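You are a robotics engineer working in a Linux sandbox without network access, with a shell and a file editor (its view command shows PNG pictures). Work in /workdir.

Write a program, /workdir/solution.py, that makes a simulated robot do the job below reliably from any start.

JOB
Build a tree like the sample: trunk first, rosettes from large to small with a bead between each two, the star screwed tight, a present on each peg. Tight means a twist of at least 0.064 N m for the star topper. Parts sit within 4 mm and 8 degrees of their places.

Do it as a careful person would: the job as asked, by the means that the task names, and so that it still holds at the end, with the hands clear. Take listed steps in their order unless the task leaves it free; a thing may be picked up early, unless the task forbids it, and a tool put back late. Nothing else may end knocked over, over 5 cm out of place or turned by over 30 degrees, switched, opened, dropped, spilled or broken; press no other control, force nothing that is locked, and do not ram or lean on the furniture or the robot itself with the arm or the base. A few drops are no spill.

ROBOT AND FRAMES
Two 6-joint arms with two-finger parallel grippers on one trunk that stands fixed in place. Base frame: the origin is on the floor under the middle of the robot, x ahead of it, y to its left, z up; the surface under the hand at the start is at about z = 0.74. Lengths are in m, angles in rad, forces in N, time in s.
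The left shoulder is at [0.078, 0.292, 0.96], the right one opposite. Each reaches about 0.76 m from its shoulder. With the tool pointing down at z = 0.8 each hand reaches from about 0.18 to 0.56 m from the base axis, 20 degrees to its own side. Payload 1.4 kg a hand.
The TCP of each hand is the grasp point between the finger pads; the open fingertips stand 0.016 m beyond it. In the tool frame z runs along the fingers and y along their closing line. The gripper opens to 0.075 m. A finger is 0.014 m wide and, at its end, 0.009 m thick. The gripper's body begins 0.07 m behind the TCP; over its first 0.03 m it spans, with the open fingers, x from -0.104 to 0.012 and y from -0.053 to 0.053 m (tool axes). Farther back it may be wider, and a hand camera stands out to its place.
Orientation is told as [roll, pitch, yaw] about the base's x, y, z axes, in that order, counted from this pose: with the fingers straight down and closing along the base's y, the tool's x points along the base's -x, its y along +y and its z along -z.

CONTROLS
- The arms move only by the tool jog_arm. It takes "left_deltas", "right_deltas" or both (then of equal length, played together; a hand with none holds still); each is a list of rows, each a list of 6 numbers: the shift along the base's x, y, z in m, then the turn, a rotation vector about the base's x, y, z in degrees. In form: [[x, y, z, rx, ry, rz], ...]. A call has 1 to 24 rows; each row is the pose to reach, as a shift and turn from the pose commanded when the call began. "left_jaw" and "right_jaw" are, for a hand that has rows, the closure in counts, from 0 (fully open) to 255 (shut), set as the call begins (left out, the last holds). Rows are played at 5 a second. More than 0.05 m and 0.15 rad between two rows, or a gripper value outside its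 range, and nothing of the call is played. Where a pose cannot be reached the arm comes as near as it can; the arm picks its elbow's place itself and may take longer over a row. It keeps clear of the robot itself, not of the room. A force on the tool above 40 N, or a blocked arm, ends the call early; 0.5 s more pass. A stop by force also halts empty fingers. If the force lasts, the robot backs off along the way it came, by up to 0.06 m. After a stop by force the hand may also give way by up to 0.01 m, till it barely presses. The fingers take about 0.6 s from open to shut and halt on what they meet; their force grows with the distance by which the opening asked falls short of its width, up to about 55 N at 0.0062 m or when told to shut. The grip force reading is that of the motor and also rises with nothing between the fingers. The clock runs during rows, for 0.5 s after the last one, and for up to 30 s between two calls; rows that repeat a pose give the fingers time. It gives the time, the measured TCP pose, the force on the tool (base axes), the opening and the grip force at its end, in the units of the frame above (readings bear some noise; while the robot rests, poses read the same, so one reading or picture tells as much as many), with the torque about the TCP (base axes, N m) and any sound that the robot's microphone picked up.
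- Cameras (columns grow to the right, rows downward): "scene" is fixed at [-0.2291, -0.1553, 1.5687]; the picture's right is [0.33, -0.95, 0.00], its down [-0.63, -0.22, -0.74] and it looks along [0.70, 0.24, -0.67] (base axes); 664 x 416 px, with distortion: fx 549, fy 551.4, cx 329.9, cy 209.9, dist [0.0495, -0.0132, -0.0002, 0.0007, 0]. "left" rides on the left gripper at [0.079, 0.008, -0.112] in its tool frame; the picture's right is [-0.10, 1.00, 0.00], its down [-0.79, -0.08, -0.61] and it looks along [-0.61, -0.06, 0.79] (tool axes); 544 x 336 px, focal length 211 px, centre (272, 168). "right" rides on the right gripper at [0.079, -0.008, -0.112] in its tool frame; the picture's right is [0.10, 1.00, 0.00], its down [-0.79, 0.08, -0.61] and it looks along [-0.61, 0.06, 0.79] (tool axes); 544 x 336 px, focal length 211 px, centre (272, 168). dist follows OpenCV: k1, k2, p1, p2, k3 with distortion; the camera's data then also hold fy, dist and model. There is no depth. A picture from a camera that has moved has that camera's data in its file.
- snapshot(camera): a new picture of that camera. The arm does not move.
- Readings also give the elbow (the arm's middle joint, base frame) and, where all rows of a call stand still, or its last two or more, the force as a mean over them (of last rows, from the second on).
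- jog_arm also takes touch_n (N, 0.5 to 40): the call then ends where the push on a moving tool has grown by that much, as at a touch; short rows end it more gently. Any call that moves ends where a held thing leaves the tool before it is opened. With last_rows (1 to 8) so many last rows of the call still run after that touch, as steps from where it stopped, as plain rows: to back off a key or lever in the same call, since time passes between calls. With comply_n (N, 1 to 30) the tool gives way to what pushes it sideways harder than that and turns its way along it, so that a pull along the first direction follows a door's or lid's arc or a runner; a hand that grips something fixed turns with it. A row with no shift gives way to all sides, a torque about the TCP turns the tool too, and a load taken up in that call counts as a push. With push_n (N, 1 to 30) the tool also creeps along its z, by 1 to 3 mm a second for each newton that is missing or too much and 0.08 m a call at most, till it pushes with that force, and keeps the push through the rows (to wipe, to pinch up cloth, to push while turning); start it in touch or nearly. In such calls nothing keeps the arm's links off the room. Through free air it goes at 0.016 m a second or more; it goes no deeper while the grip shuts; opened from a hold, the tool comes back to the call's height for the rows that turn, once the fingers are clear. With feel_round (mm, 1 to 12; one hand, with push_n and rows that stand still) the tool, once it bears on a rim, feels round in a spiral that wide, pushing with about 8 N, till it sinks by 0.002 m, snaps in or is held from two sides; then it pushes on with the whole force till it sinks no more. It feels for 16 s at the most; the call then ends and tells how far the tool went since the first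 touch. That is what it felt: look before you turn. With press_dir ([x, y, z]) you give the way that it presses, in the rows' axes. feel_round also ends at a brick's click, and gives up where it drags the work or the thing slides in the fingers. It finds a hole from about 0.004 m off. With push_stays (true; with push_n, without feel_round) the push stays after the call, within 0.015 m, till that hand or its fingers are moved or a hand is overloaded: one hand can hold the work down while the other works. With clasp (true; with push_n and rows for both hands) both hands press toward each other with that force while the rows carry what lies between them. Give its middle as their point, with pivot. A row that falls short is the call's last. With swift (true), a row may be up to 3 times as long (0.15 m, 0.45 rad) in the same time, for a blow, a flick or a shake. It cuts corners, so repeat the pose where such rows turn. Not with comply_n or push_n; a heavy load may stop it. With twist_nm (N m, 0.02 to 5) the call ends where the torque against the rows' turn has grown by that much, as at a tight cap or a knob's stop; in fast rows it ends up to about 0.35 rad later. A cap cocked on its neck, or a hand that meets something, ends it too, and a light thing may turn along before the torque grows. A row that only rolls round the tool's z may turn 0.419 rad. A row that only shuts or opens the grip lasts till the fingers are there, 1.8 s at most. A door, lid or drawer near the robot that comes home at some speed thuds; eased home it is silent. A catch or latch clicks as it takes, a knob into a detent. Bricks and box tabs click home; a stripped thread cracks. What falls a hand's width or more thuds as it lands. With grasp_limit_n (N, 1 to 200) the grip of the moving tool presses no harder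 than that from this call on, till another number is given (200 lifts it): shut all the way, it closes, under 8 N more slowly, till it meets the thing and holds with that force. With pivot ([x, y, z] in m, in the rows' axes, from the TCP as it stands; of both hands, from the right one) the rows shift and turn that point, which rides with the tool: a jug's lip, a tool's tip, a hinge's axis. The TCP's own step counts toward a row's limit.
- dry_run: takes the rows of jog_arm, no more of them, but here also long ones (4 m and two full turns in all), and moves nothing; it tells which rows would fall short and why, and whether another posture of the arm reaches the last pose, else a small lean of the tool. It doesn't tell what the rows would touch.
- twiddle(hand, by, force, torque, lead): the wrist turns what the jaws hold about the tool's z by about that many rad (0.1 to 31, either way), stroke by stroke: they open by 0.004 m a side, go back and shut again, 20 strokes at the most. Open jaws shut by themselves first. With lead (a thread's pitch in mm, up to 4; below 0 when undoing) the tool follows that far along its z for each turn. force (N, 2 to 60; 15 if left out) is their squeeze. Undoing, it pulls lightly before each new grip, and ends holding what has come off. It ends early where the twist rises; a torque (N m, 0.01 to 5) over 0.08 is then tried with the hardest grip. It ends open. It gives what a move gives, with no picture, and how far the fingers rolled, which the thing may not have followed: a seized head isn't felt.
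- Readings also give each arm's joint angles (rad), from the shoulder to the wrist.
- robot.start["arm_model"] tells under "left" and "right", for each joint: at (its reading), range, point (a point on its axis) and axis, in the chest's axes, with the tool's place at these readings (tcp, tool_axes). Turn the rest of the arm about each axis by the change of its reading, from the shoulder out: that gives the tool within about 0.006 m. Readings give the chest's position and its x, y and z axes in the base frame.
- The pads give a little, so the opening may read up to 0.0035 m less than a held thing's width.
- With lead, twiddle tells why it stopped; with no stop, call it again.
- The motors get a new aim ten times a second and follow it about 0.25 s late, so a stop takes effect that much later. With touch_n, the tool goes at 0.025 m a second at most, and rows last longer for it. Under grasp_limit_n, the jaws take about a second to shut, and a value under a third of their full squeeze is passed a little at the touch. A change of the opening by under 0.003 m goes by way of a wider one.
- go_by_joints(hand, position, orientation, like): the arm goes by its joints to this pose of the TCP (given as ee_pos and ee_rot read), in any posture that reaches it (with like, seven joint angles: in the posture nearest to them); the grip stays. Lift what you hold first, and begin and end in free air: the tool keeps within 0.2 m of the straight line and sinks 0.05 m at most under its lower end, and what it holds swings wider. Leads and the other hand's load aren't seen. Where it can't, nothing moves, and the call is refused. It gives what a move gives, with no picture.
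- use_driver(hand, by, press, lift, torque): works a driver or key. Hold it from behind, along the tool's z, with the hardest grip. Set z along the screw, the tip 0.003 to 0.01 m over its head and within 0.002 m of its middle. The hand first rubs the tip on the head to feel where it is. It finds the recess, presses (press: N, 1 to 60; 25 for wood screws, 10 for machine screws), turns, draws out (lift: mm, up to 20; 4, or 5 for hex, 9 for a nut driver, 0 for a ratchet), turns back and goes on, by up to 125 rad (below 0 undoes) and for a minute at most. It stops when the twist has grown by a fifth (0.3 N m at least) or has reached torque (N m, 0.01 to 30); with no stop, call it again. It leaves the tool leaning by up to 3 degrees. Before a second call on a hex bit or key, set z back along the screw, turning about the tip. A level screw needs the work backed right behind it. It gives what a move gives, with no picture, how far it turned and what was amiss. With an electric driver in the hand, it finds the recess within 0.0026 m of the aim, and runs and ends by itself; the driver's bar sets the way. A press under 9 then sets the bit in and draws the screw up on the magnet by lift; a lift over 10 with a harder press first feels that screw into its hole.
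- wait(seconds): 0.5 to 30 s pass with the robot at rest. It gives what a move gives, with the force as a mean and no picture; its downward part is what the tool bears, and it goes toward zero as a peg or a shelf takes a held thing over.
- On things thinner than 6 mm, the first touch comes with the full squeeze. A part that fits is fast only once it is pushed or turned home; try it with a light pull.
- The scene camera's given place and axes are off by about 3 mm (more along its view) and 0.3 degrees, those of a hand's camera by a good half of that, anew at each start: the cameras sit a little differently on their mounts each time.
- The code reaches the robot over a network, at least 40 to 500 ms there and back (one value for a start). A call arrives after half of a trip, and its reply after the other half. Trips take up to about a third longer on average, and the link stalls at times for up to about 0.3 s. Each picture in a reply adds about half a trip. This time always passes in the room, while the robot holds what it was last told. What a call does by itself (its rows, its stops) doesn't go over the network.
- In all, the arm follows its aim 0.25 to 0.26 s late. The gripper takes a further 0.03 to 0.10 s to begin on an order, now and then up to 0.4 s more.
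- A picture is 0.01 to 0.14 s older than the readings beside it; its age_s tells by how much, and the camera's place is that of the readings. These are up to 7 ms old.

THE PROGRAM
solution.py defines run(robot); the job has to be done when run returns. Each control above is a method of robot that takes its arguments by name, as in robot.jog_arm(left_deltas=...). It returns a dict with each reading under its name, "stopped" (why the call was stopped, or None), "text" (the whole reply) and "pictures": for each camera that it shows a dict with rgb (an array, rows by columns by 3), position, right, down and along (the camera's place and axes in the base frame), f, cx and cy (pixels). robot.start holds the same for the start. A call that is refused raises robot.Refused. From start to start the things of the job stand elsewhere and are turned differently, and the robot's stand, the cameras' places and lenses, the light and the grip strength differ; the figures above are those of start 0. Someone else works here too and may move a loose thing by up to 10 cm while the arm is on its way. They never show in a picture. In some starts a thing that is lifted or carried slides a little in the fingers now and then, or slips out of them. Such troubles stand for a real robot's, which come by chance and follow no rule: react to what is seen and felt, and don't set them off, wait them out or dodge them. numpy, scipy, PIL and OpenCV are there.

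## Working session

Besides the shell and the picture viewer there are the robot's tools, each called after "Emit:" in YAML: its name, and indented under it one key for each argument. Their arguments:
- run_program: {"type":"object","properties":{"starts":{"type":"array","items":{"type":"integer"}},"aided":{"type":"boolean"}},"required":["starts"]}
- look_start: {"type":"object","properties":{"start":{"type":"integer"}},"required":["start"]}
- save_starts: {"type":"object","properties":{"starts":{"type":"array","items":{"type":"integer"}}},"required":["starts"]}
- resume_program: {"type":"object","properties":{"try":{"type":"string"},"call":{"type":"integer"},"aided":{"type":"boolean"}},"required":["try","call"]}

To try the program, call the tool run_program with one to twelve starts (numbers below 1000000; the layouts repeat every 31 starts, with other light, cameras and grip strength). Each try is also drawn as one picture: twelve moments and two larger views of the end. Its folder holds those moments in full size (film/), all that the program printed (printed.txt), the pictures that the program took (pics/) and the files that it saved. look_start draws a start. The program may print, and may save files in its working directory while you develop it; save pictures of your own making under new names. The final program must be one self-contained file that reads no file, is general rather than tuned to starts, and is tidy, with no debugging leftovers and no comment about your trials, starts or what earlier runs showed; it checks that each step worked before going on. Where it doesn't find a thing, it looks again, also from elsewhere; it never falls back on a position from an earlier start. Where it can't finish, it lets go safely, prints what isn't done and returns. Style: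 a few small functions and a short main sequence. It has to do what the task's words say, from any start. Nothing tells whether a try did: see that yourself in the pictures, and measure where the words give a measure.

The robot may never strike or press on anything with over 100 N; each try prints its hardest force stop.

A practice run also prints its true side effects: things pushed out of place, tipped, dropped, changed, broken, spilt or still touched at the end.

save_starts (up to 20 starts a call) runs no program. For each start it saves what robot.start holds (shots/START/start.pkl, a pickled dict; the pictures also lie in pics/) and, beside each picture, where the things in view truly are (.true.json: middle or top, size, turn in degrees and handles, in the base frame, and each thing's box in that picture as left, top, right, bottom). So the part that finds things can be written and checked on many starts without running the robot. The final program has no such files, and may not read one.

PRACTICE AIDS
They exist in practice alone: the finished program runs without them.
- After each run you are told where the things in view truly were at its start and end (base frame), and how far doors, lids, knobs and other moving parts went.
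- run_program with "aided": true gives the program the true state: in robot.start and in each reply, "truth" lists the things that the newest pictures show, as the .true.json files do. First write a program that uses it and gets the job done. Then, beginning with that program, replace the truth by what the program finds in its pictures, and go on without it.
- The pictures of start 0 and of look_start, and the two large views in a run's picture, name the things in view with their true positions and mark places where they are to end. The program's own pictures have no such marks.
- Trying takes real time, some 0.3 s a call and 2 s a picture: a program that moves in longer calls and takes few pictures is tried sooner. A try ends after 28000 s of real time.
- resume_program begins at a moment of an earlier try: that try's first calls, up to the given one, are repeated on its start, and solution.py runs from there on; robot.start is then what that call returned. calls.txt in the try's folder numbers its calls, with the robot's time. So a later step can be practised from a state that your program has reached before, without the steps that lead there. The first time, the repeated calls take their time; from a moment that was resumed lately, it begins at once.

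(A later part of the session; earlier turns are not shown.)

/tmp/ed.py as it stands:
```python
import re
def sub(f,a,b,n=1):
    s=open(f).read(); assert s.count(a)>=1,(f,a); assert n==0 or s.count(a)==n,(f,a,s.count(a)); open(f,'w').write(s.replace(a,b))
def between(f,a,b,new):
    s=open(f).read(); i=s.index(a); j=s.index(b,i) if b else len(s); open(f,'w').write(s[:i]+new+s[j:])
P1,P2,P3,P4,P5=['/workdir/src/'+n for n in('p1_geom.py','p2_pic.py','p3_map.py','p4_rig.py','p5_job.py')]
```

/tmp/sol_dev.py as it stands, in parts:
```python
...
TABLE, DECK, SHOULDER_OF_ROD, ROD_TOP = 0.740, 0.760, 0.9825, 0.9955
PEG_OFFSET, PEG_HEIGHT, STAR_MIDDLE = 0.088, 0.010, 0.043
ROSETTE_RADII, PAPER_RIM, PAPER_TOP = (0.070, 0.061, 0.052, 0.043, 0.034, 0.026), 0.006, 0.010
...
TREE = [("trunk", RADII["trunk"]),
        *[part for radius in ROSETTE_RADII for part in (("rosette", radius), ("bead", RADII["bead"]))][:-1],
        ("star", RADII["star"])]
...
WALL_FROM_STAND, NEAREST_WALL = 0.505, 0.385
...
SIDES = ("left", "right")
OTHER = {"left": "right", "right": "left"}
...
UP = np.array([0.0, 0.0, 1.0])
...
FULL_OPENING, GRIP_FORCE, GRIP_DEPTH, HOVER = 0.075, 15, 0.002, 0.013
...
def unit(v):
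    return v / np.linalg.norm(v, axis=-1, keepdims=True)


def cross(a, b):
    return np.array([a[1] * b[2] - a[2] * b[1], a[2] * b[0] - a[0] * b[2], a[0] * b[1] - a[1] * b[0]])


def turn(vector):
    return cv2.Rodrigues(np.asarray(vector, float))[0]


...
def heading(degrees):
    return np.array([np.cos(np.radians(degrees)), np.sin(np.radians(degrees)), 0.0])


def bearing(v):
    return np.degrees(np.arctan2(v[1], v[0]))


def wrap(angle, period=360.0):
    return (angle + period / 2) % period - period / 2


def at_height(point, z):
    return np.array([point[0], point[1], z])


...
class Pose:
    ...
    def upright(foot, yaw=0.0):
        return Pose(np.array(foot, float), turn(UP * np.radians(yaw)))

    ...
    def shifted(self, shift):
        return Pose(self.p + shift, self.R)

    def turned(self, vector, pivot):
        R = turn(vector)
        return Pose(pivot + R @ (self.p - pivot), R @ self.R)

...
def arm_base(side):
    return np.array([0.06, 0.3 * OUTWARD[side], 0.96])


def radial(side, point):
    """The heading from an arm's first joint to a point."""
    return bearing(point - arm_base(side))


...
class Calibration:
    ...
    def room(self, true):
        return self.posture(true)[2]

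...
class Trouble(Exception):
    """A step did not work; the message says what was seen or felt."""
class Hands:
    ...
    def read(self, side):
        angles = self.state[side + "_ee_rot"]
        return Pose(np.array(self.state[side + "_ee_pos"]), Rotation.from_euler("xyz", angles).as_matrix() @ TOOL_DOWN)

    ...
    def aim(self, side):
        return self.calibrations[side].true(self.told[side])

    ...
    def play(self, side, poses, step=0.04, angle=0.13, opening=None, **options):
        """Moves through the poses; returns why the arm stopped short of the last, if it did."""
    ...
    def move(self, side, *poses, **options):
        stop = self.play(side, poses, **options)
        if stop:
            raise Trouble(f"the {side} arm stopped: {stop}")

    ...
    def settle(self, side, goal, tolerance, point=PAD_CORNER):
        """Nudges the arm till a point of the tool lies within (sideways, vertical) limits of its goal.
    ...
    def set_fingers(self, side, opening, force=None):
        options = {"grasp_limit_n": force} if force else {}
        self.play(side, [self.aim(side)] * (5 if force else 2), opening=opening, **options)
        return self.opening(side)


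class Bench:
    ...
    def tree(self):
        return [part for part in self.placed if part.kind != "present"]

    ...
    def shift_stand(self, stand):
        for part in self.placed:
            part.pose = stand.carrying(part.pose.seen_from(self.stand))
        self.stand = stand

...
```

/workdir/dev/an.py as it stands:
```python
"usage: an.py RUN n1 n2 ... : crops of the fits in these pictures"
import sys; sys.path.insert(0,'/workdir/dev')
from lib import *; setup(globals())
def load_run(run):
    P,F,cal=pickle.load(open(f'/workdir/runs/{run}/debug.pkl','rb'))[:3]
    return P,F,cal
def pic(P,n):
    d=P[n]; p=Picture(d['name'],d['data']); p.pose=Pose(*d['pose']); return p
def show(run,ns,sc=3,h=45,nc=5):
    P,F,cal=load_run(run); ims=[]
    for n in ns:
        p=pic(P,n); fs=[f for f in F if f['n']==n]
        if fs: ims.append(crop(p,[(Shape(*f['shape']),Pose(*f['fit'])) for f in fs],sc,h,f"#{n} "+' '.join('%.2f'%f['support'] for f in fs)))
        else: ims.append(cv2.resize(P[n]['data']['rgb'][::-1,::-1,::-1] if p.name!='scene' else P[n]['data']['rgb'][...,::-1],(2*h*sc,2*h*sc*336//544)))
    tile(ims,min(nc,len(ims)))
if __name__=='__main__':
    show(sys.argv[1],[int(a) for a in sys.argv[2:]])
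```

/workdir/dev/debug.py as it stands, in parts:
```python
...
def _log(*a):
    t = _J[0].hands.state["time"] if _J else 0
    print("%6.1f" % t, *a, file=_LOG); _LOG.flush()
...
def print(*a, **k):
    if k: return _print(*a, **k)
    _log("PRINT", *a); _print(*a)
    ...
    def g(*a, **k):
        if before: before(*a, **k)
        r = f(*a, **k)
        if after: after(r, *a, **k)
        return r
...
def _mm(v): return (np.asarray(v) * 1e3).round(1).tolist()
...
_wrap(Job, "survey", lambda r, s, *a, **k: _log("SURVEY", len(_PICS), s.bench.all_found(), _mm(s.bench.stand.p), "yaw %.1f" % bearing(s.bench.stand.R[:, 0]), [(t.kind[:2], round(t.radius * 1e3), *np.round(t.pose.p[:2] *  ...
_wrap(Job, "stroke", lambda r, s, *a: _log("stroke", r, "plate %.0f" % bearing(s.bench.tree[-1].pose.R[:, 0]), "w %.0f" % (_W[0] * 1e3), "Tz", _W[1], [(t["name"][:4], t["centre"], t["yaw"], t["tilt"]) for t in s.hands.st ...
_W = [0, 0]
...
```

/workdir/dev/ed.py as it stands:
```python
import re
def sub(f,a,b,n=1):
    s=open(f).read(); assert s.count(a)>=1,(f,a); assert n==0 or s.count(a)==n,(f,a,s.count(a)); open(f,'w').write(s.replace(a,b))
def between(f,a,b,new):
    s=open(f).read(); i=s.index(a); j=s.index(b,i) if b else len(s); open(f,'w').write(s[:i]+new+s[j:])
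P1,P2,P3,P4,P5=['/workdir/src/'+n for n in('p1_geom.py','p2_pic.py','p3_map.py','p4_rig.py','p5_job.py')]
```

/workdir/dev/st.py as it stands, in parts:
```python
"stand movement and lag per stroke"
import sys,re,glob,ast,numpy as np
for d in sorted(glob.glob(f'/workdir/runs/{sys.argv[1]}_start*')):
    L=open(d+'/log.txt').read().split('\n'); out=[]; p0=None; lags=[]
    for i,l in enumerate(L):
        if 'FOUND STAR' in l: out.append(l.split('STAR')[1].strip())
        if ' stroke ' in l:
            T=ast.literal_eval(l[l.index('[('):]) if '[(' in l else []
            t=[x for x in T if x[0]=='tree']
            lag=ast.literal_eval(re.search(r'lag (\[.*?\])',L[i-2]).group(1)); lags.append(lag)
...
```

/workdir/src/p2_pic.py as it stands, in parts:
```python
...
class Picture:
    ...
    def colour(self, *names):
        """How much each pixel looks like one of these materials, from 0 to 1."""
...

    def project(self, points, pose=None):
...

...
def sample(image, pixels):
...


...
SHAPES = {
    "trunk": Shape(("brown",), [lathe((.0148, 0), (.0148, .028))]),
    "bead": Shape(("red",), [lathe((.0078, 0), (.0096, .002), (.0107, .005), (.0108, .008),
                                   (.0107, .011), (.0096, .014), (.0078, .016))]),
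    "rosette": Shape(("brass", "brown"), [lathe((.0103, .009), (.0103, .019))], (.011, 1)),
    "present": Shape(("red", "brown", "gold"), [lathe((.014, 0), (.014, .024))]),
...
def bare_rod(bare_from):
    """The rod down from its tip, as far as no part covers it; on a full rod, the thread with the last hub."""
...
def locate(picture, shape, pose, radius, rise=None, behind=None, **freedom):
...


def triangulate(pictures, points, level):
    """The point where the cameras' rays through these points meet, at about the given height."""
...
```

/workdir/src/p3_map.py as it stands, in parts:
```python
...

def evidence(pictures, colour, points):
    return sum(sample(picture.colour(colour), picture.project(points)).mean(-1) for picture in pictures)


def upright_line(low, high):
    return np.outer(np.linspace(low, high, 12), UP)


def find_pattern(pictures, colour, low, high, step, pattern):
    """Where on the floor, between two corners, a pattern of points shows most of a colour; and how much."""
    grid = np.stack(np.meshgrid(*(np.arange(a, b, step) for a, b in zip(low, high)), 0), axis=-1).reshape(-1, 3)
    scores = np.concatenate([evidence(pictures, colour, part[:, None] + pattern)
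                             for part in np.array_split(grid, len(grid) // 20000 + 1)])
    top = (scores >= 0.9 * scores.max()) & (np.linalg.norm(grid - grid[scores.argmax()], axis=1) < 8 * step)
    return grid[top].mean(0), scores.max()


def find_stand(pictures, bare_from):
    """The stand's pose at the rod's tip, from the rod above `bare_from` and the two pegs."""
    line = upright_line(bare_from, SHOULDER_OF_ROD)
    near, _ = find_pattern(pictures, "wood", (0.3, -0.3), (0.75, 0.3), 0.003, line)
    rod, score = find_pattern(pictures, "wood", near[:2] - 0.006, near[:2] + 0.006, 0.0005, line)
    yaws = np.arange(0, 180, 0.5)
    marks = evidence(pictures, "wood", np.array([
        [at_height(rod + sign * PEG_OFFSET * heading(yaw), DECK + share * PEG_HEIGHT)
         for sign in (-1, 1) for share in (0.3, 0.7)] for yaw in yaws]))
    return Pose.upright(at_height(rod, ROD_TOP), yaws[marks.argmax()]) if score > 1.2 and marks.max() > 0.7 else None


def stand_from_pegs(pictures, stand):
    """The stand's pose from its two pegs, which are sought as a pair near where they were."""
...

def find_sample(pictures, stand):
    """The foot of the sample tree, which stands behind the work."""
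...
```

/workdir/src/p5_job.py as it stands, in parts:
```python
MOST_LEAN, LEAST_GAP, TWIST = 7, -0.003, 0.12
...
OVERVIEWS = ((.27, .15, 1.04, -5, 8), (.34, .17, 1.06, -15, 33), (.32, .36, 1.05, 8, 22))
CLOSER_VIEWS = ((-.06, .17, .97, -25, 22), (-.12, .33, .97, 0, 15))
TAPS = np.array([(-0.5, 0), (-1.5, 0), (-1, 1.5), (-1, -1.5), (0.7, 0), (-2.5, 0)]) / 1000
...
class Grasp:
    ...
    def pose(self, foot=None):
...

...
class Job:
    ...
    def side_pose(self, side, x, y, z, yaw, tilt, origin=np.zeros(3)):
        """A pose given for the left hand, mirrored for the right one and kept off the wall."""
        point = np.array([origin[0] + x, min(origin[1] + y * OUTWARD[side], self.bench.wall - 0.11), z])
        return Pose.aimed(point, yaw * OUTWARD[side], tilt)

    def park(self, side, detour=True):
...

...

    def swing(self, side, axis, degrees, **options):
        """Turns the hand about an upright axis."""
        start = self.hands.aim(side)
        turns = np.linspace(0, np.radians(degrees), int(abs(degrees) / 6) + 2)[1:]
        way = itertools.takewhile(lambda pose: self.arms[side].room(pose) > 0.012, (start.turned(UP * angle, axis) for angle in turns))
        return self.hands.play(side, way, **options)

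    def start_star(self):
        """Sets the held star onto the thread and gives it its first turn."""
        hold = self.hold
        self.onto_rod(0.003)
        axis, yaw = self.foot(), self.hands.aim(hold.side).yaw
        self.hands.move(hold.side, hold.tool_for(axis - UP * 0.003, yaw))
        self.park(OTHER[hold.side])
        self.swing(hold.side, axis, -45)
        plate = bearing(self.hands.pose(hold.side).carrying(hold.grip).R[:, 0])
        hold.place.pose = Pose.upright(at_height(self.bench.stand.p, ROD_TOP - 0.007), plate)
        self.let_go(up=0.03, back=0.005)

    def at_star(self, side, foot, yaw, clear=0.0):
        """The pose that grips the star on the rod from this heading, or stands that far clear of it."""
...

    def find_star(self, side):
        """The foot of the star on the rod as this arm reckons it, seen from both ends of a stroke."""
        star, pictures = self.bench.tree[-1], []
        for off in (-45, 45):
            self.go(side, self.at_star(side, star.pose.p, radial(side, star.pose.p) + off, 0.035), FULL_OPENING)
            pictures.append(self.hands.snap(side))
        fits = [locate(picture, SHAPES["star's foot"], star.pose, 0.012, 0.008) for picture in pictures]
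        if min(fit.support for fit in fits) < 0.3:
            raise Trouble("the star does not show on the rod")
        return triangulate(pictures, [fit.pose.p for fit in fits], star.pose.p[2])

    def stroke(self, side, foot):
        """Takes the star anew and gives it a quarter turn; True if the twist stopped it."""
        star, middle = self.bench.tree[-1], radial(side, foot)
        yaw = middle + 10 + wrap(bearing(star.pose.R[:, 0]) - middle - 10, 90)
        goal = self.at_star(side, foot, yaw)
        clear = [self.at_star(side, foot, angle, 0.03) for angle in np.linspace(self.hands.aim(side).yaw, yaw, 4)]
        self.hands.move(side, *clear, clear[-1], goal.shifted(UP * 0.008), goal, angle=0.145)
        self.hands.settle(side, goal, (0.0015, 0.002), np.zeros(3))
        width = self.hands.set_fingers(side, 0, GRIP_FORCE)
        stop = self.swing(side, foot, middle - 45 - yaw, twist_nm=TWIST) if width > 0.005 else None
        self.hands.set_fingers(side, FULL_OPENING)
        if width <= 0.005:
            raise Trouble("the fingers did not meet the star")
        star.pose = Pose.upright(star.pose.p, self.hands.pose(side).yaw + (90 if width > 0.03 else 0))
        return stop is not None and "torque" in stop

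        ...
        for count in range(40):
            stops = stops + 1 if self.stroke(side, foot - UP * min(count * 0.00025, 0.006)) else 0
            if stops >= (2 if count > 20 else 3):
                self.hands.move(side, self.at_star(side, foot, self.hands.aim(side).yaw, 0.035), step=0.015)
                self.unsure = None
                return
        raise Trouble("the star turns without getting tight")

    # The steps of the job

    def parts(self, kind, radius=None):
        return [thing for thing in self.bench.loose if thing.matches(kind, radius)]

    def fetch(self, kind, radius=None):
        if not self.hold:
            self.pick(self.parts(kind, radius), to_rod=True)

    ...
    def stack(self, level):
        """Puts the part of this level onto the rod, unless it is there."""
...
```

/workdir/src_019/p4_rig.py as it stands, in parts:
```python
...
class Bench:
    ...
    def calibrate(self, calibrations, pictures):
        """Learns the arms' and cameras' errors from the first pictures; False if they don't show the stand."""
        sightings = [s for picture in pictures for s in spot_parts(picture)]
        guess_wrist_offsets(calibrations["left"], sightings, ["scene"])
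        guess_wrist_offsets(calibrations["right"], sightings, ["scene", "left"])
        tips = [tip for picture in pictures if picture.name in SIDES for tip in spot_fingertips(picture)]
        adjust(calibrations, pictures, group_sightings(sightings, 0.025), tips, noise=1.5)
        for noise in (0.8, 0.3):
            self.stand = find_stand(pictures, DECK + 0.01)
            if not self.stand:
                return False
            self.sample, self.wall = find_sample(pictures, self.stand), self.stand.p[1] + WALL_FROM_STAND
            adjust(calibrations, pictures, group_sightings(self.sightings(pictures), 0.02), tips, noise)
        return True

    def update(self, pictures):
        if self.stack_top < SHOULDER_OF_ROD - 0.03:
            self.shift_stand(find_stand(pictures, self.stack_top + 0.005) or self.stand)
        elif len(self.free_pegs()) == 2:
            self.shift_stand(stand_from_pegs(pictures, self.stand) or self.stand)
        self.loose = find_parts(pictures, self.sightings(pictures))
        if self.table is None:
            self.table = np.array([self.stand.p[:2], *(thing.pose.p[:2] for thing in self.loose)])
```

```bash
cd /workdir; python - <<'E'
import sys; sys.path.insert(0,'/tmp')
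from ed import *
between(P3,"def stand_from_pegs(","def find_sample(",'''def stand_from_pegs(pictures, stand):
    """The stand's pose from its two pegs, which are sought as a pair near where they were."""
    span = np.arange(-0.2, 0.2, 0.001)
    floor = at_height(stand.p, 0) + np.stack(np.meshgrid(span, span, 0), axis=-1)
    marks = sum(evidence(pictures, "wood", floor + UP * (DECK + up)) for up in (0.003, 0.005, 0.008)) / 3
    marks = cv2.GaussianBlur(marks, (0, 0), 2) - cv2.GaussianBlur(marks, (0, 0), 7)
    peaks = (marks == cv2.dilate(marks, np.ones((9, 9)))) & (marks > 0.3)
    best, found = 0.3, None
    for (a, one), (b, two) in itertools.combinations(zip(floor[peaks, 0], marks[peaks]), 2):
        middle = at_height((a + b) / 2, ROD_TOP)
        score = min(one, two) - 3 * np.linalg.norm(middle - stand.p)
        if score > best and abs(np.linalg.norm(a - b) - 2 * PEG_OFFSET) < 0.007:
            best, found = score, Pose.upright(middle, bearing(a - b))
    return found


''')
E
cat > dev/g1.py <<'E'
"stand_from_pegs on the late surveys"
from an import *
import re,ast
from multiprocessing import Pool
def one(d):
    run=os.path.basename(d); P,F,cal=load_run(run); L=open(d+'/log.txt').read().split('\n'); out=[]; seen=False
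    for l in L:
        if ' stroke ' in l: seen=True
        if seen and 'SURVEY' in l:
            n=int(l.split()[2]); k=max(i for i in range(n) if P[i]['name']=='scene'); ps=[pic(P,i) for i in range(k-6,k+1)]
            t=[t for i in range(k-6,k+1) for t in P[i]['truth'] if t['name']=='tree stand'][0]; c=at_height(t['centre'],ROD_TOP); r=[]
            for off in ((0,0,0),(.03,-.02,0),(-.06,.07,0)):
                s=stand_from_pegs(ps,Pose.upright(c+off,t['yaw']))
                r.append(None if s is None else (((s.p-c)[:2]*1e3).round().astype(int).tolist(),round(wrap(bearing(s.R[:,0])-t['yaw'],180))))
            span=np.arange(-.2,.2,.001); floor=at_height(c,0)+np.stack(np.meshgrid(span,span,0),-1)
            m=sum(evidence(ps,'wood',floor+UP*(DECK+up)) for up in(.003,.005,.008))/3; m=cv2.GaussianBlur(m,(0,0),2)-cv2.GaussianBlur(m,(0,0),7)
            dist=np.min([np.linalg.norm((floor[:,:,0]-c-s*PEG_OFFSET*heading(t['yaw']))[...,:2],axis=2) for s in(-1,1)],axis=0)
            pe=[m[np.linalg.norm((floor[:,:,0]-c-s*PEG_OFFSET*heading(t['yaw']))[...,:2],axis=2)<.008].max() for s in(-1,1)]
            out.append('%s pegs %.2f %.2f other %.2f'%(r,*pe,m[dist>.015].max())); break
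    return run,out
if __name__=='__main__':
    with Pool(2) as p:
        for r in p.map(one,sorted(glob.glob('/workdir/runs/01[89]_start*')),1): print(*r)
E
cd dev; time OMP_NUM_THREADS=1 python g1.py
```

```text
multiprocessing.pool.RemoteTraceback: 
"""
Traceback (most recent call last):
  File "/workdir/dev/g1.py", line 13, in one
    s=stand_from_pegs(ps,Pose.upright(c+off,t['yaw']))
  File "/tmp/sol_dev.py", line 760, in stand_from_pegs
    marks = sum(evidence(pictures, "wood", floor + UP * (DECK + up)) for up in (0.003, 0.005, 0.008)) / 3
            ~~~^^^^^^^^^^^^^^^^^^^^^^^^^^^^^^^^^^^^^^^^^^^^^^^^^^^^^^^^^^^^^^^^^^^^^^^^^^^^^^^^^^^^^^
  File "/tmp/sol_dev.py", line 760, in <genexpr>
    marks = sum(evidence(pictures, "wood", floor + UP * (DECK + up)) for up in (0.003, 0.005, 0.008)) / 3
                ~~~~~~~~^^^^^^^^^^^^^^^^^^^^^^^^^^^^^^^^^^^^^^^^^^^^
  File "/tmp/sol_dev.py", line 728, in evidence
    return sum(sample(picture.colour(colour), picture.project(points)).mean(-1) for picture in pictures)
  File "/tmp/sol_dev.py", line 728, in <genexpr>
    return sum(sample(picture.colour(colour), picture.project(points)).mean(-1) for picture in pictures)
               ~~~~~~^^^^^^^^^^^^^^^^^^^^^^^^^^^^^^^^^^^^^^^^^^^^^^^^^
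  File "/tmp/sol_dev.py", line 360, in sample
    values = cv2.remap(image.astype(np.float32), flat[..., 0], flat[..., 1], cv2.INTER_LINEAR)
cv2.error: OpenCV(4.12.0) /io/opencv/modules/imgproc/src/imgwarp.cpp:1713: error: (-215:Assertion failed) dst.cols < SHRT_MAX && dst.rows < SHRT_MAX && src.cols < SHRT_MAX && src.rows < SHRT_MAX in function 'remap'

"""

The above exception was the direct cause of the following exception:

Traceback (most recent call last):
  File "/workdir/dev/g1.py", line 23, in <module>
    for r in p.map(one,sorted(glob.glob('/workdir/runs/01[89]_start*')),1): print(*r)
             ~~~~~^^^^^^^^^^^^^^^^^^^^^^^^^^^^^^^^^^^^^^^^^^^^^^^^^^^^^^^^
cv2.error: OpenCV(4.12.0) /io/opencv/modules/imgproc/src/imgwarp.cpp:1713: error: (-215:Assertion failed) dst.cols < SHRT_MAX && dst.rows < SHRT_MAX && src.cols < SHRT_MAX && src.rows < SHRT_MAX in function 'remap'


real	0m13.597s
user	0m16.569s
sys	0m4.362s
```

```bash
cd /workdir; python - <<'E'
import sys; sys.path.insert(0,'/tmp')
from ed import *
between(P3,"def evidence(","def upright_line(",'''def evidence(pictures, colour, patterns):
    """For each pattern of points, how much of a colour the pictures show there."""
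    return np.concatenate([sum(sample(picture.colour(colour), picture.project(part)).mean(-1) for picture in pictures)
                           for part in np.array_split(patterns, len(patterns) // 20000 + 1)])


''')
sub(P3,"""    scores = np.concatenate([evidence(pictures, colour, part[:, None] + pattern)
                             for part in np.array_split(grid, len(grid) // 20000 + 1)])
""","""    scores = evidence(pictures, colour, grid[:, None] + pattern)
""")
sub(P3,"""    marks = sum(evidence(pictures, "wood", floor + UP * (DECK + up)) for up in (0.003, 0.005, 0.008)) / 3
    marks = cv2.GaussianBlur(marks, (0, 0), 2) - cv2.GaussianBlur(marks, (0, 0), 7)
""","""    marks = evidence(pictures, "wood", floor.reshape(-1, 1, 3) + upright_line(DECK + 0.002, DECK + 0.009)[1::4])
    marks = np.subtract(*(cv2.GaussianBlur(marks.reshape(len(span), -1), (0, 0), blur) for blur in (2, 7)))
""")
sub('/workdir/dev/g1.py',"m=sum(evidence(ps,'wood',floor+UP*(DECK+up)) for up in(.003,.005,.008))/3;","m=evidence(ps,'wood',floor.reshape(-1,1,3)+upright_line(DECK+.002,DECK+.009)[1::4]).reshape(400,400);")
E
cd dev; time OMP_NUM_THREADS=1 python g1.py
```

```text
018_start33 ['[([141, -2], -10), ([141, -2], -10), ([-196, -22], 4)] pegs 0.60 1.62 other 1.44']
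018_start34 ['[([-98, -49], 73), ([-4, 1], 0), ([-98, -49], 73)] pegs 1.06 1.40 other 1.95']
018_start35 ['[([1, -2], 0), ([1, -2], 0), ([1, -2], 0)] pegs 2.20 2.28 other 1.38']
018_start37 []
018_start38 ['[([0, 0], 1), ([0, 0], 1), ([0, 0], 1)] pegs 1.64 2.84 other 1.90']
018_start39 ['[([-2, 2], 0), ([-2, 2], 0), ([-2, 2], 0)] pegs 2.43 1.67 other 1.50']
018_start40 ['[([54, -22], -43), ([54, -22], -43), ([54, -22], -43)] pegs 0.78 1.12 other 1.90']
018_start41 ['[([-2, 1], 0), ([-2, 1], 0), ([-2, 1], 0)] pegs 2.18 1.61 other 1.83']
018_start42 ['[([-5, -1], 0), ([-5, -1], 0), ([-5, -1], 0)] pegs 1.50 1.93 other 1.47']
018_start43 ['[([-2, 2], 1), ([-2, 2], 1), ([-2, 2], 1)] pegs 1.87 3.02 other 1.66']
018_start45 ['[([72, -63], -67), ([72, -63], -67), ([-5, -2], -1)] pegs 1.30 2.30 other 2.10']
018_start46 ['[([-6, -2], 0), ([-6, -2], 0), ([-6, -2], 0)] pegs 2.54 2.09 other 1.74']
019_start47 ['[([29, -7], -19), ([29, -7], -19), ([29, -7], -19)] pegs 0.00 2.24 other 1.46']
019_start48 ['[([-2, 0], 0), ([-2, 0], 0), ([-2, 0], 0)] pegs 1.85 2.33 other 1.99']
019_start50 ['[([-7, -1], 1), ([-7, -1], 1), ([-7, -1], 1)] pegs 2.39 1.66 other 2.54']
019_start51 ['[([65, -26], -48), ([65, -26], -48), ([65, -26], -48)] pegs 1.65 2.33 other 2.02']
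019_start52 ['[([-1, -2], -1), ([-1, -2], -1), ([-1, -2], -1)] pegs 1.05 1.28 other 1.66']
019_start53 ['[([-2, 0], 0), ([-2, 0], 0), ([-2, 0], 0)] pegs 2.21 2.21 other 1.91']
019_start54 ['[([0, 0], 0), ([0, 0], 0), ([0, 0], 0)] pegs 2.08 2.45 other 1.72']
019_start55 ['[([-1, -1], 0), ([-1, -1], 0), ([-1, -1], 0)] pegs 1.72 1.47 other 2.21']
019_start56 ['[([0, -1], -1), ([0, -1], -1), ([0, -1], -1)] pegs 2.27 2.22 other 2.09']
019_start57 ['[([-2, 0], 0), ([69, -79], -75), ([-2, 0], 0)] pegs 2.02 2.26 other 2.29']
019_start58 ['[([0, 0], 0), ([0, 0], 0), ([0, 0], 0)] pegs 2.33 2.20 other 2.65']
019_start59 []
real	0m51.593s
user	1m31.064s
sys	0m2.731s
```

```bash
cd /workdir; cat > dev/g2.py <<'E'
"cone precision on the late surveys"
from an import *
from multiprocessing import Pool
def one(d):
    run=os.path.basename(d); P,F,cal=load_run(run); L=open(d+'/log.txt').read().split('\n'); out=[]; seen=False
    for l in L:
        if ' stroke ' in l: seen=True
        if seen and 'SURVEY' in l:
            n=int(l.split()[2]); k=max(i for i in range(n) if P[i]['name']=='scene'); ps=[pic(P,i) for i in range(k-6,k+1)]
            t=[t for i in range(k,k-7,-1) for t in P[i]['truth'] if t['name']=='tree stand'][0]; c=at_height(t['centre'],ROD_TOP); r=[]
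            for sh,z in((.8,.033),(.85,.033),(.75,.035)):
                cone=np.array([sh*radius*heading(a)+UP*(DECK+z+.035*level) for level,radius in enumerate(ROSETTE_RADII) for a in range(0,360,36)])
                p,s=find_pattern(ps,'green',c[:2]-.11,c[:2]+.11,.004,cone); r.append((((p-c)[:2]*1e3).round().astype(int).tolist(),round(s,1)))
            return run,r
    return run,''
if __name__=='__main__':
    with Pool(2) as p:
        for r in p.map(one,sorted(glob.glob('/workdir/runs/01[89]_start*')),1): print(*r)
E
cd dev; time OMP_NUM_THREADS=1 python g2.py | sed 's/np.float32//g'
```

```text
018_start33 [([1, 0], (3.6)), ([7, 4], (3.0)), ([-2, 1], (3.9))]
018_start34 [([-2, 1], (3.7)), ([3, 0], (3.3)), ([-5, 1], (3.9))]
018_start35 [([4, -2], (4.5)), ([5, -2], (4.0)), ([2, -3], (4.7))]
018_start37 
018_start38 [([3, 0], (4.2)), ([5, 1], (3.6)), ([2, -2], (4.3))]
018_start39 [([1, 2], (4.1)), ([5, 2], (3.6)), ([-2, 3], (4.2))]
018_start40 [([0, -3], (3.6)), ([6, -4], (3.0)), ([-2, -2], (3.7))]
018_start41 [([3, 2], (4.0)), ([3, 2], (3.6)), ([2, 1], (4.1))]
018_start42 [([-1, -1], (4.1)), ([1, -1], (3.6)), ([-5, -1], (4.4))]
018_start43 [([1, 2], (4.3)), ([1, 0], (3.9)), ([-1, 1], (4.4))]
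018_start45 [([-3, -3], (4.2)), ([1, -2], (3.6)), ([-5, -2], (4.2))]
018_start46 [([-3, -2], (4.2)), ([-2, -2], (3.7)), ([-5, -4], (4.2))]
019_start47 [([4, 1], (3.3)), ([6, 0], (2.9)), ([2, 1], (3.5))]
019_start48 [([2, 0], (3.9)), ([3, 2], (3.5)), ([-1, 0], (4.1))]
019_start50 [([-2, -2], (4.0)), ([0, -1], (3.5)), ([-5, -2], (4.0))]
019_start51 [([1, 2], (4.0)), ([4, 2], (3.5)), ([0, 2], (4.2))]
019_start52 [([3, -2], (3.8)), ([6, 0], (3.2)), ([0, -2], (4.1))]
019_start53 [([1, 0], (4.0)), ([4, -1], (3.5)), ([-2, -1], (4.1))]
019_start54 [([2, -1], (4.3)), ([4, -1], (3.8)), ([-1, -1], (4.6))]
019_start55 [([2, -2], (3.9)), ([5, -2], (3.5)), ([-1, -2], (4.1))]
019_start56 [([3, -2], (4.4)), ([5, -2], (3.9)), ([2, -3], (4.6))]
019_start57 [([2, 1], (3.9)), ([4, 3], (3.5)), ([0, 0], (4.1))]
019_start58 [([3, 0], (4.0)), ([6, 1], (3.4)), ([2, 0], (4.2))]
019_start59 
real	0m21.607s
user	0m30.352s
sys	0m7.081s
```

```bash
cd /workdir; python - <<'E'
import sys; sys.path.insert(0,'/tmp')
from ed import *
between(P3,"def find_stand(",None,'''def find_tree(pictures, low, high):
    """The foot of a built tree between two corners."""
    cone = np.array([0.8 * radius * heading(angle) + UP * (DECK + 0.033 + 0.035 * level)
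                     for level, radius in enumerate(ROSETTE_RADII) for angle in range(0, 360, 36)])
    return find_pattern(pictures, "green", low, high, 0.005, cone)[0]


def stand_from_pegs(pictures, axis, doubt):
    """The stand's pose at the rod's tip, from its two pegs round an axis that may be this far off; or None."""
    def search(yaw):
        pegs = [sign * PEG_OFFSET * heading(yaw) + UP * (DECK + up) for sign in (-1, 1) for up in (0.003, 0.007)]
        return *find_pattern(pictures, "wood", axis[:2] - doubt, axis[:2] + doubt + 1e-4, 0.001, np.array(pegs)), yaw

    foot, score, yaw = max(map(search, range(180)), key=lambda found: found[1])
    return Pose.upright(at_height(foot, ROD_TOP), yaw) if score > 0.7 else None


def find_stand(pictures, bare_from):
    """The stand's pose from the rod above `bare_from` and the pegs; or None."""
    line = upright_line(bare_from, SHOULDER_OF_ROD)
    near, _ = find_pattern(pictures, "wood", (0.3, -0.3), (0.75, 0.3), 0.003, line)
    rod, score = find_pattern(pictures, "wood", near[:2] - 0.006, near[:2] + 0.006, 0.0005, line)
    return stand_from_pegs(pictures, rod, 0) if score > 1.2 else None
''')
sub(P4,"""            self.sample, self.wall = find_sample(pictures, self.stand), self.stand.p[1] + WALL_FROM_STAND
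""","""            self.sample = find_tree(pictures, self.stand.p[:2] + [0.2, -0.4], self.stand.p[:2] + [0.55, 0.4])
            self.wall = self.stand.p[1] + WALL_FROM_STAND
""")
sub(P4,"""            self.shift_stand(stand_from_pegs(pictures, self.stand) or self.stand)
""","""            axis = find_tree(pictures, self.stand.p[:2] - 0.11, self.stand.p[:2] + 0.11)
            self.shift_stand(stand_from_pegs(pictures, axis, 0.007) or self.stand)
""")
between('/workdir/dev/g1.py',"            for off in","if __name__","""            t=[t for i in range(k,k-7,-1) for t in P[i]['truth'] if t['name']=='tree stand'][0]; c=at_height(t['centre'],ROD_TOP)
            import time; t0=time.time()
            s=stand_from_pegs(ps,find_tree(ps,c[:2]-.1,c[:2]+.12),.007)
            out=None if s is None else (((s.p-c)[:2]*1e3).round().astype(int).tolist(),round(wrap(bearing(s.R[:,0])-t['yaw'],180)),round(time.time()-t0,1)); break
    return run,out
""")
E
cd dev; time OMP_NUM_THREADS=1 python g1.py | tr '\n' ';'
```

```text
018_start33 ([-2, 1], 1, 1.6);018_start34 ([-5, 1], 1, 1.6);018_start35 ([0, -2], -1, 1.8);018_start37 [];018_start38 ([-1, 0], 1, 1.7);018_start39 ([-2, 2], 0, 1.5);018_start40 ([-3, -3], 0, 1.6);018_start41 ([-2, 1], 0, 1.9);018_start42 ([-5, -1], 0, 1.6);018_start43 ([-3, 2], 1, 1.3);018_start45 ([-5, -2], -1, 1.4);018_start46 ([-6, -3], -1, 1.4);019_start47 ([0, 1], 1, 1.8);019_start48 ([-3, 0], 0, 1.8);019_start50 ([-8, -1], 1, 1.7);019_start51 ([-1, 1], 0, 1.5);019_start52 ([-1, -2], -1, 1.5);019_start53 ([-2, 0], 0, 1.6);019_start54 ([-1, 0], 0, 1.6);019_start55 ([-1, -2], 0, 1.8);019_start56 ([0, -1], 0, 1.8);019_start57 ([-2, -1], 0, 1.6);019_start58 ([0, 0], 0, 1.6);019_start59 [];
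real	0m28.352s
user	0m47.697s
sys	0m3.161s
```

```bash
cd /workdir; cat > dev/g3.py <<'E'
"find_star shapes; star's pin shape"
from an import *
import re
for d in sorted(glob.glob('/workdir/runs/019_start*')):
    run=os.path.basename(d); P,F,cal=load_run(run); L=open(d+'/log.txt').read().split('\n')
    for i,l in enumerate(L):
        if 'FOUND STAR' in l:
            ns=[int(re.search(r'#(\d+)',L[j]).group(1)) for j in(i-2,i-1)]; ps=[pic(P,n) for n in ns]
            f=[f for f in F if f['n']==ns[0]][0]; st=Pose(*f['start']); t=[t for t in P[ns[0]]['truth'] if t['name']=='star topper'][0]; c=at_height(t['centre'],t['foot_top_z'][0]); o=[]
            for sh in("star's foot",'star'):
                fits=[locate(p,SHAPES[sh],st,.012,.008) for p in ps]
                o.append('%.2f %.2f %s'%(*[f.support for f in fits],((triangulate(ps,[f.pose.p for f in fits],st.p[2])-c)*1e3).round(1).tolist()))
            print(run[-2:],'yawerr %d'%wrap(bearing(st.R[:,0])-t['yaw'],180),o)
E
cat > dev/g4.py <<'E'
"the star's pin: old fit against the new shape"
from an import *
import re
for d in sorted(glob.glob('/workdir/runs/01[89]_start*')):
    run=os.path.basename(d); P,F,cal=load_run(run); o=[]
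    for f in F:
        if f['shape'][0]==('wood','brass') and len(f['shape'][1])==1:
            p=pic(P,f['n']); st=Pose(*f['start']); g=locate(p,bare_rod(.982),st,.012,.004,'green',lean=.015)
            side=unit(cross(st.p-p.pose.p,UP)); dd=g.pose.p-f['fit'][0]
            o.append('%s %.2f>%.2f %.1f %.1f'%(p.name[0],f['support'],g.support,dd@side*1e3,dd[2]*1e3))
    print(run[:3],run[-2:],' | '.join(o[:6]))
E
cd dev; OMP_NUM_THREADS=1 python g3.py & OMP_NUM_THREADS=1 python g4.py > /tmp/g4.txt; wait; cat /tmp/g4.txt
```

```text
47 yawerr 0 ['0.47 0.92 [0.0, 0.4, 3.6]', '0.59 0.86 [0.1, -0.0, 4.2]']
48 yawerr 0 ['0.92 0.93 [-0.2, -0.1, 1.6]', '0.84 0.87 [0.1, -0.2, 1.5]']
50 yawerr 0 ['0.92 0.92 [-2.8, -1.9, 0.3]', '0.81 0.68 [-2.5, -2.1, 0.2]']
51 yawerr 0 ['0.69 0.93 [-1.5, 4.1, 3.8]', '0.65 0.82 [-1.0, 4.2, 3.7]']
52 yawerr 0 ['0.93 0.92 [0.1, -0.9, -0.5]', '0.80 0.72 [0.3, -1.1, -0.6]']
53 yawerr 0 ['0.88 0.92 [-0.6, 0.0, 0.2]', '0.84 0.88 [-0.3, -0.2, 0.1]']
54 yawerr -1 ['0.92 0.92 [-0.2, 0.2, 1.1]', '0.89 0.84 [-0.1, -0.1, 1.1]']
55 yawerr 0 ['0.85 0.94 [-2.1, -1.0, 0.4]', '0.71 0.82 [-2.0, -1.3, 0.3]']
56 yawerr 0 ['0.92 0.89 [2.0, -3.5, 1.2]', '0.90 0.65 [2.2, -3.7, 1.2]']
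57 yawerr 0 ['0.84 0.92 [-0.1, -0.5, 2.7]', '0.80 0.70 [0.4, -0.7, 2.6]']
58 yawerr 0 ['0.74 0.92 [0.6, 0.1, 2.1]', '0.72 0.72 [0.7, 0.1, 1.9]']
018 33 r 0.70>0.88 0.1 0.5 | l 0.79>0.74 0.0 -0.3 | r 0.71>0.88 0.1 0.1 | l 0.79>0.71 -0.0 -0.3
018 34 l 0.55>0.55 0.2 0.9 | r 1.00>1.00 -0.1 -0.2
018 35 r 0.58>0.78 -0.2 -0.3 | l 0.86>0.74 0.0 -0.6
018 37 
018 38 r 0.09>0.38 2.7 0.4 | r 0.09>0.33 5.1 0.2 | r 0.09>0.28 -4.7 1.1 | r 0.50>0.74 0.0 0.9 | l 1.00>1.00 0.0 -0.3 | r 0.86>0.97 0.0 -0.2
018 39 r 0.70>0.95 -0.0 0.0 | l 0.87>0.69 0.6 0.2 | r 0.91>1.00 0.0 -0.1 | l 0.67>0.77 0.0 -0.1
018 40 r 0.67>0.77 -0.1 0.4 | l 1.00>0.91 -0.0 -1.1
018 41 r 0.71>0.86 -0.0 0.0 | l 0.86>0.91 -0.2 -0.3
018 42 r 0.43>0.71 0.1 0.5 | l 0.87>0.74 -0.1 1.1
018 43 r 0.54>0.81 -0.0 1.0 | l 0.93>0.94 0.0 -0.3
018 45 r 0.88>1.00 0.0 -0.2 | l 0.87>0.77 0.2 -0.5 | r 0.75>0.91 -0.0 -0.0 | l 0.73>0.71 0.3 -0.3
018 46 r 0.88>0.96 -0.0 0.0 | l 0.53>0.79 -0.0 -0.9
019 47 r 0.42>0.85 -0.2 -0.2 | l 0.93>0.91 0.1 -1.1 | r 0.75>0.95 -0.2 -0.1 | l 0.87>0.97 -0.1 -0.9
019 48 r 0.40>0.72 -0.3 0.7 | l 0.87>0.91 -0.1 -0.7
019 50 r 0.58>0.84 -0.1 0.8 | l 0.93>0.76 0.2 -0.0
019 51 r 0.65>0.88 0.0 0.6 | l 0.93>0.91 -0.0 -0.3
019 52 r 0.57>0.84 -0.0 1.0 | l 0.93>0.88 -0.0 0.2 | r 0.50>0.81 -0.1 0.8 | l 0.93>0.91 -0.0 0.0
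019 53 r 0.62>0.88 -0.1 0.2 | l 0.87>0.97 -0.1 -0.5
019 54 r 0.83>1.00 -0.0 0.1 | l 0.79>0.85 0.0 -0.0
019 55 r 0.42>0.74 0.1 1.4 | l 1.00>0.88 0.1 -1.0 | r 0.67>0.86 -0.0 0.2 | l 0.86>0.79 0.5 -0.9
019 56 r 0.75>0.89 -0.0 0.3 | l 0.73>0.71 0.3 -0.6
019 57 r 0.31>0.32 6.5 3.4 | l 0.92>0.97 -0.1 -0.3 | r 0.47>0.57 -7.7 3.2 | l 0.92>0.94 -0.1 -0.3 | r 0.38>0.41 6.1 3.6 | l 0.92>0.91 -0.1 -0.4
019 58 l 1.00>0.91 -0.0 -0.0 | r 0.93>0.94 0.0 0.0 | l 1.00>0.95 -0.0 -0.0 | r 0.86>0.97 -0.0 -0.9
019 59 
```

```bash
cd /workdir; python - <<'E'
import sys; sys.path.insert(0,'/tmp')
from ed import *
between(P5,"    def swing(","    def start_star(",'''    def swing(self, side, axis, degrees, drift=np.zeros(3), **options):
        """Turns the hand about an upright axis, which shifts by `drift` in a quarter turn."""
        start, angles = self.hands.aim(side), np.linspace(0, degrees, int(abs(degrees) / 6) + 2)[1:]
        way = (start.turned(UP * np.radians(angle), axis).shifted(drift * abs(angle) / 90) for angle in angles)
        return self.hands.play(side, itertools.takewhile(lambda pose: self.arms[side].room(pose) > 0.012, way), **options)

''')
sub(P5,'''fits = [locate(picture, SHAPES["star's foot"], star.pose, 0.012, 0.008) for picture in pictures]''','''fits = [locate(picture, SHAPES["star"], star.pose, 0.015, 0.008) for picture in pictures]''')
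between(P5,"    def stroke(","    # The steps of the job",'''    def stroke(self, side, foot, drift):
        """Takes the star anew and gives it a quarter turn.

        Returns whether the twist stopped it, and how far the rod held the hand off its way."""
        star, middle = self.bench.tree[-1], radial(side, foot)
        yaw = middle + 10 + wrap(bearing(star.pose.R[:, 0]) - middle - 10, 90)
        goal = self.at_star(side, foot, yaw)
        clear = [self.at_star(side, foot, angle, 0.03) for angle in np.linspace(self.hands.aim(side).yaw, yaw, 4)]
        self.hands.move(side, *clear, clear[-1], goal.shifted(UP * 0.008), goal, angle=0.145)
        self.hands.settle(side, goal, (0.0015, 0.002), np.zeros(3))
        width = self.hands.set_fingers(side, 0, GRIP_FORCE)
        stop = self.swing(side, foot, middle - 45 - yaw, drift, twist_nm=TWIST) if width > 0.005 else None
        end = self.hands.pose(side)
        strain = at_height(end.p - self.hands.aim(side).p, 0)
        self.hands.set_fingers(side, FULL_OPENING)
        self.hands.move(side, self.at_star(side, foot, end.yaw, 0.03), step=0.015)
        if width <= 0.005:
            raise Trouble("the fingers did not meet the star")
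        star.pose = Pose.upright(star.pose.p, end.yaw + (90 if width > 0.03 else 0))
        return stop is not None and "torque" in stop, strain

    def screw_star(self):
        """Turns the star down till strokes in a row end on the twist; it takes more of them to believe an early end.

        The stand is loose and walks under a sideways push, so each stroke gives way to the strain of the last."""
        if len(self.bench.tree) < len(TREE):
            self.fetch("star")
            self.start_star()
        self.unsure = self.bench.tree[-1]
        side = min(SIDES, key=lambda side: np.linalg.norm(self.bench.stand.p - arm_base(side)))
        self.park(OTHER[side])
        drift, strain, stops = np.zeros(3), np.zeros(3), 0
        for count in range(40):
            if count % 9 == 0 or np.linalg.norm(strain) > 0.0035:
                foot = self.find_star(side)
            stopped, strain = self.stroke(side, foot, drift)
            drift, stops = drift + 0.7 * strain, stops + 1 if stopped else 0
            if stops >= (2 if count > 20 else 3):
                self.unsure = None
                return
        raise Trouble("the star turns without getting tight")

''')
sub(P5,"CLOSER_VIEWS = ((-.06, .17, .97, -25, 22), (-.12, .33, .97, 0, 15))","CLOSER_VIEWS = ((-.06, .17, .97, -25, 22), (-.12, .33, .97, 0, 15), (-.2, .24, 1.0, 0, 0))")
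sub(P5,'''mirrored for the right one and kept off the wall."""
        point = np.array([origin[0] + x, min(''','''mirrored for the right one and kept off the robot and the wall."""
        point = np.array([max(origin[0] + x, 0.27), min(''')
sub('/workdir/dev/debug.py','''_log("stroke", r, "plate''','''_log("stroke", r[0], "plate''')
sub('/workdir/dev/debug.py','''"Tz", _W[1], [(t''','''"Tz", _W[1], "strain", _mm(r[1][:2]), "drift", _mm(a[2][:2]), [(t''')
sub('/workdir/dev/st.py',"L[i-2]","L[i-3]")
E
cat dev/p2.py | head -40; cat dev/l2.py | head -20
```

```text
import sys; sys.path.insert(0,'/workdir/dev')
from sim import *
def mk(n):
    T=layout(n); R=Fake(pickle.load(open(f'/workdir/shots/{n}/start.pkl','rb'))); J=Job(R); B=J.bench; R.job=J
    st=[t for t in T if t['name']=='tree stand'][0]; B.stand=Pose.upright(at_height(st['centre'],ROD_TOP),st['yaw'])
    sm=[t for t in T if t['name']=='sample tree']; B.sample=np.array(sm[0]['centre']) if sm else B.stand.p+[.33,0,0]
    B.loose=[Thing(K[t['name']],Pose.upright(at_height(t['centre'],TABLE),t['yaw']),t['size'][0]/2) for t in T if t['name'] in K]
    B.table=np.array([B.stand.p[:2],*(t.pose.p[:2] for t in B.loose)]); return J
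def f(g): return '-' if g is None else '%s%+.0f/%d g%.0f r%.0f'%(g.side[0],wrap(g.yaw-radial(g.side,g.thing.pose.p)),g.tilt,g.gap*1e3,posture(g.side,g.pose())[2]*1e3)
if __name__=='__main__':
  for n in map(int,sys.argv[1:]):
    J=mk(n); B=J.bench
    for t in B.loose:
        tr=t.kind!='present'
        a=J.best_grasp([t],to_rod=tr); b=J.best_grasp([t],things=[],to_rod=tr); c=J.best_grasp([t],things=B.tree_before(t),to_rod=tr); d=J.best_grasp([t])
        if min(x.gap if x else -1 for x in(a,b,c))<.004: print(n,t.kind,t.radius,t.pose.p[:2],'now',f(a),'| bare',f(b),'| tree',f(c),'| any',f(d))
from lib import *
import json
setup(globals(),1)
def layout(s):
    T={}
    for f in glob.glob(f'shots/{s}/pics/*.true.json'):
        j=json.load(open(f))
        for t in (j if isinstance(j,list) else j['things']): T[(t['name'],tuple(t['centre']))]=t
    return list(T.values())
if __name__=='__main__':
  for s in range(31):
    T=layout(s); st=[t for t in T if t['name']=='tree stand']; sm=[t for t in T if t['name']=='sample tree']; P=[t for t in T if t['name'] in K]
    c=np.array([t['centre'][:2] for t in P]); o=''
    if st:
        S=Pose.upright(st[0]['centre'],wrap(st[0]['yaw']-90,180)); L=S.local(np.array([t['centre'] for t in P]))
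        o=f"stand {st[0]['centre'][:2]} {wrap(st[0]['yaw']-90,180):.0f} local x {L[:,0].min():.2f} {L[:,0].max():.2f} y {L[:,1].min():.2f} {L[:,1].max():.2f}"
        if sm: o+=f" sample {S.local(np.array(sm[0]['centre']))[:2].round(2)} near {np.linalg.norm(c-sm[0]['centre'][:2],axis=1).min():.2f}"
    print(s,len(P),c.min(0),c.max(0),o)
```

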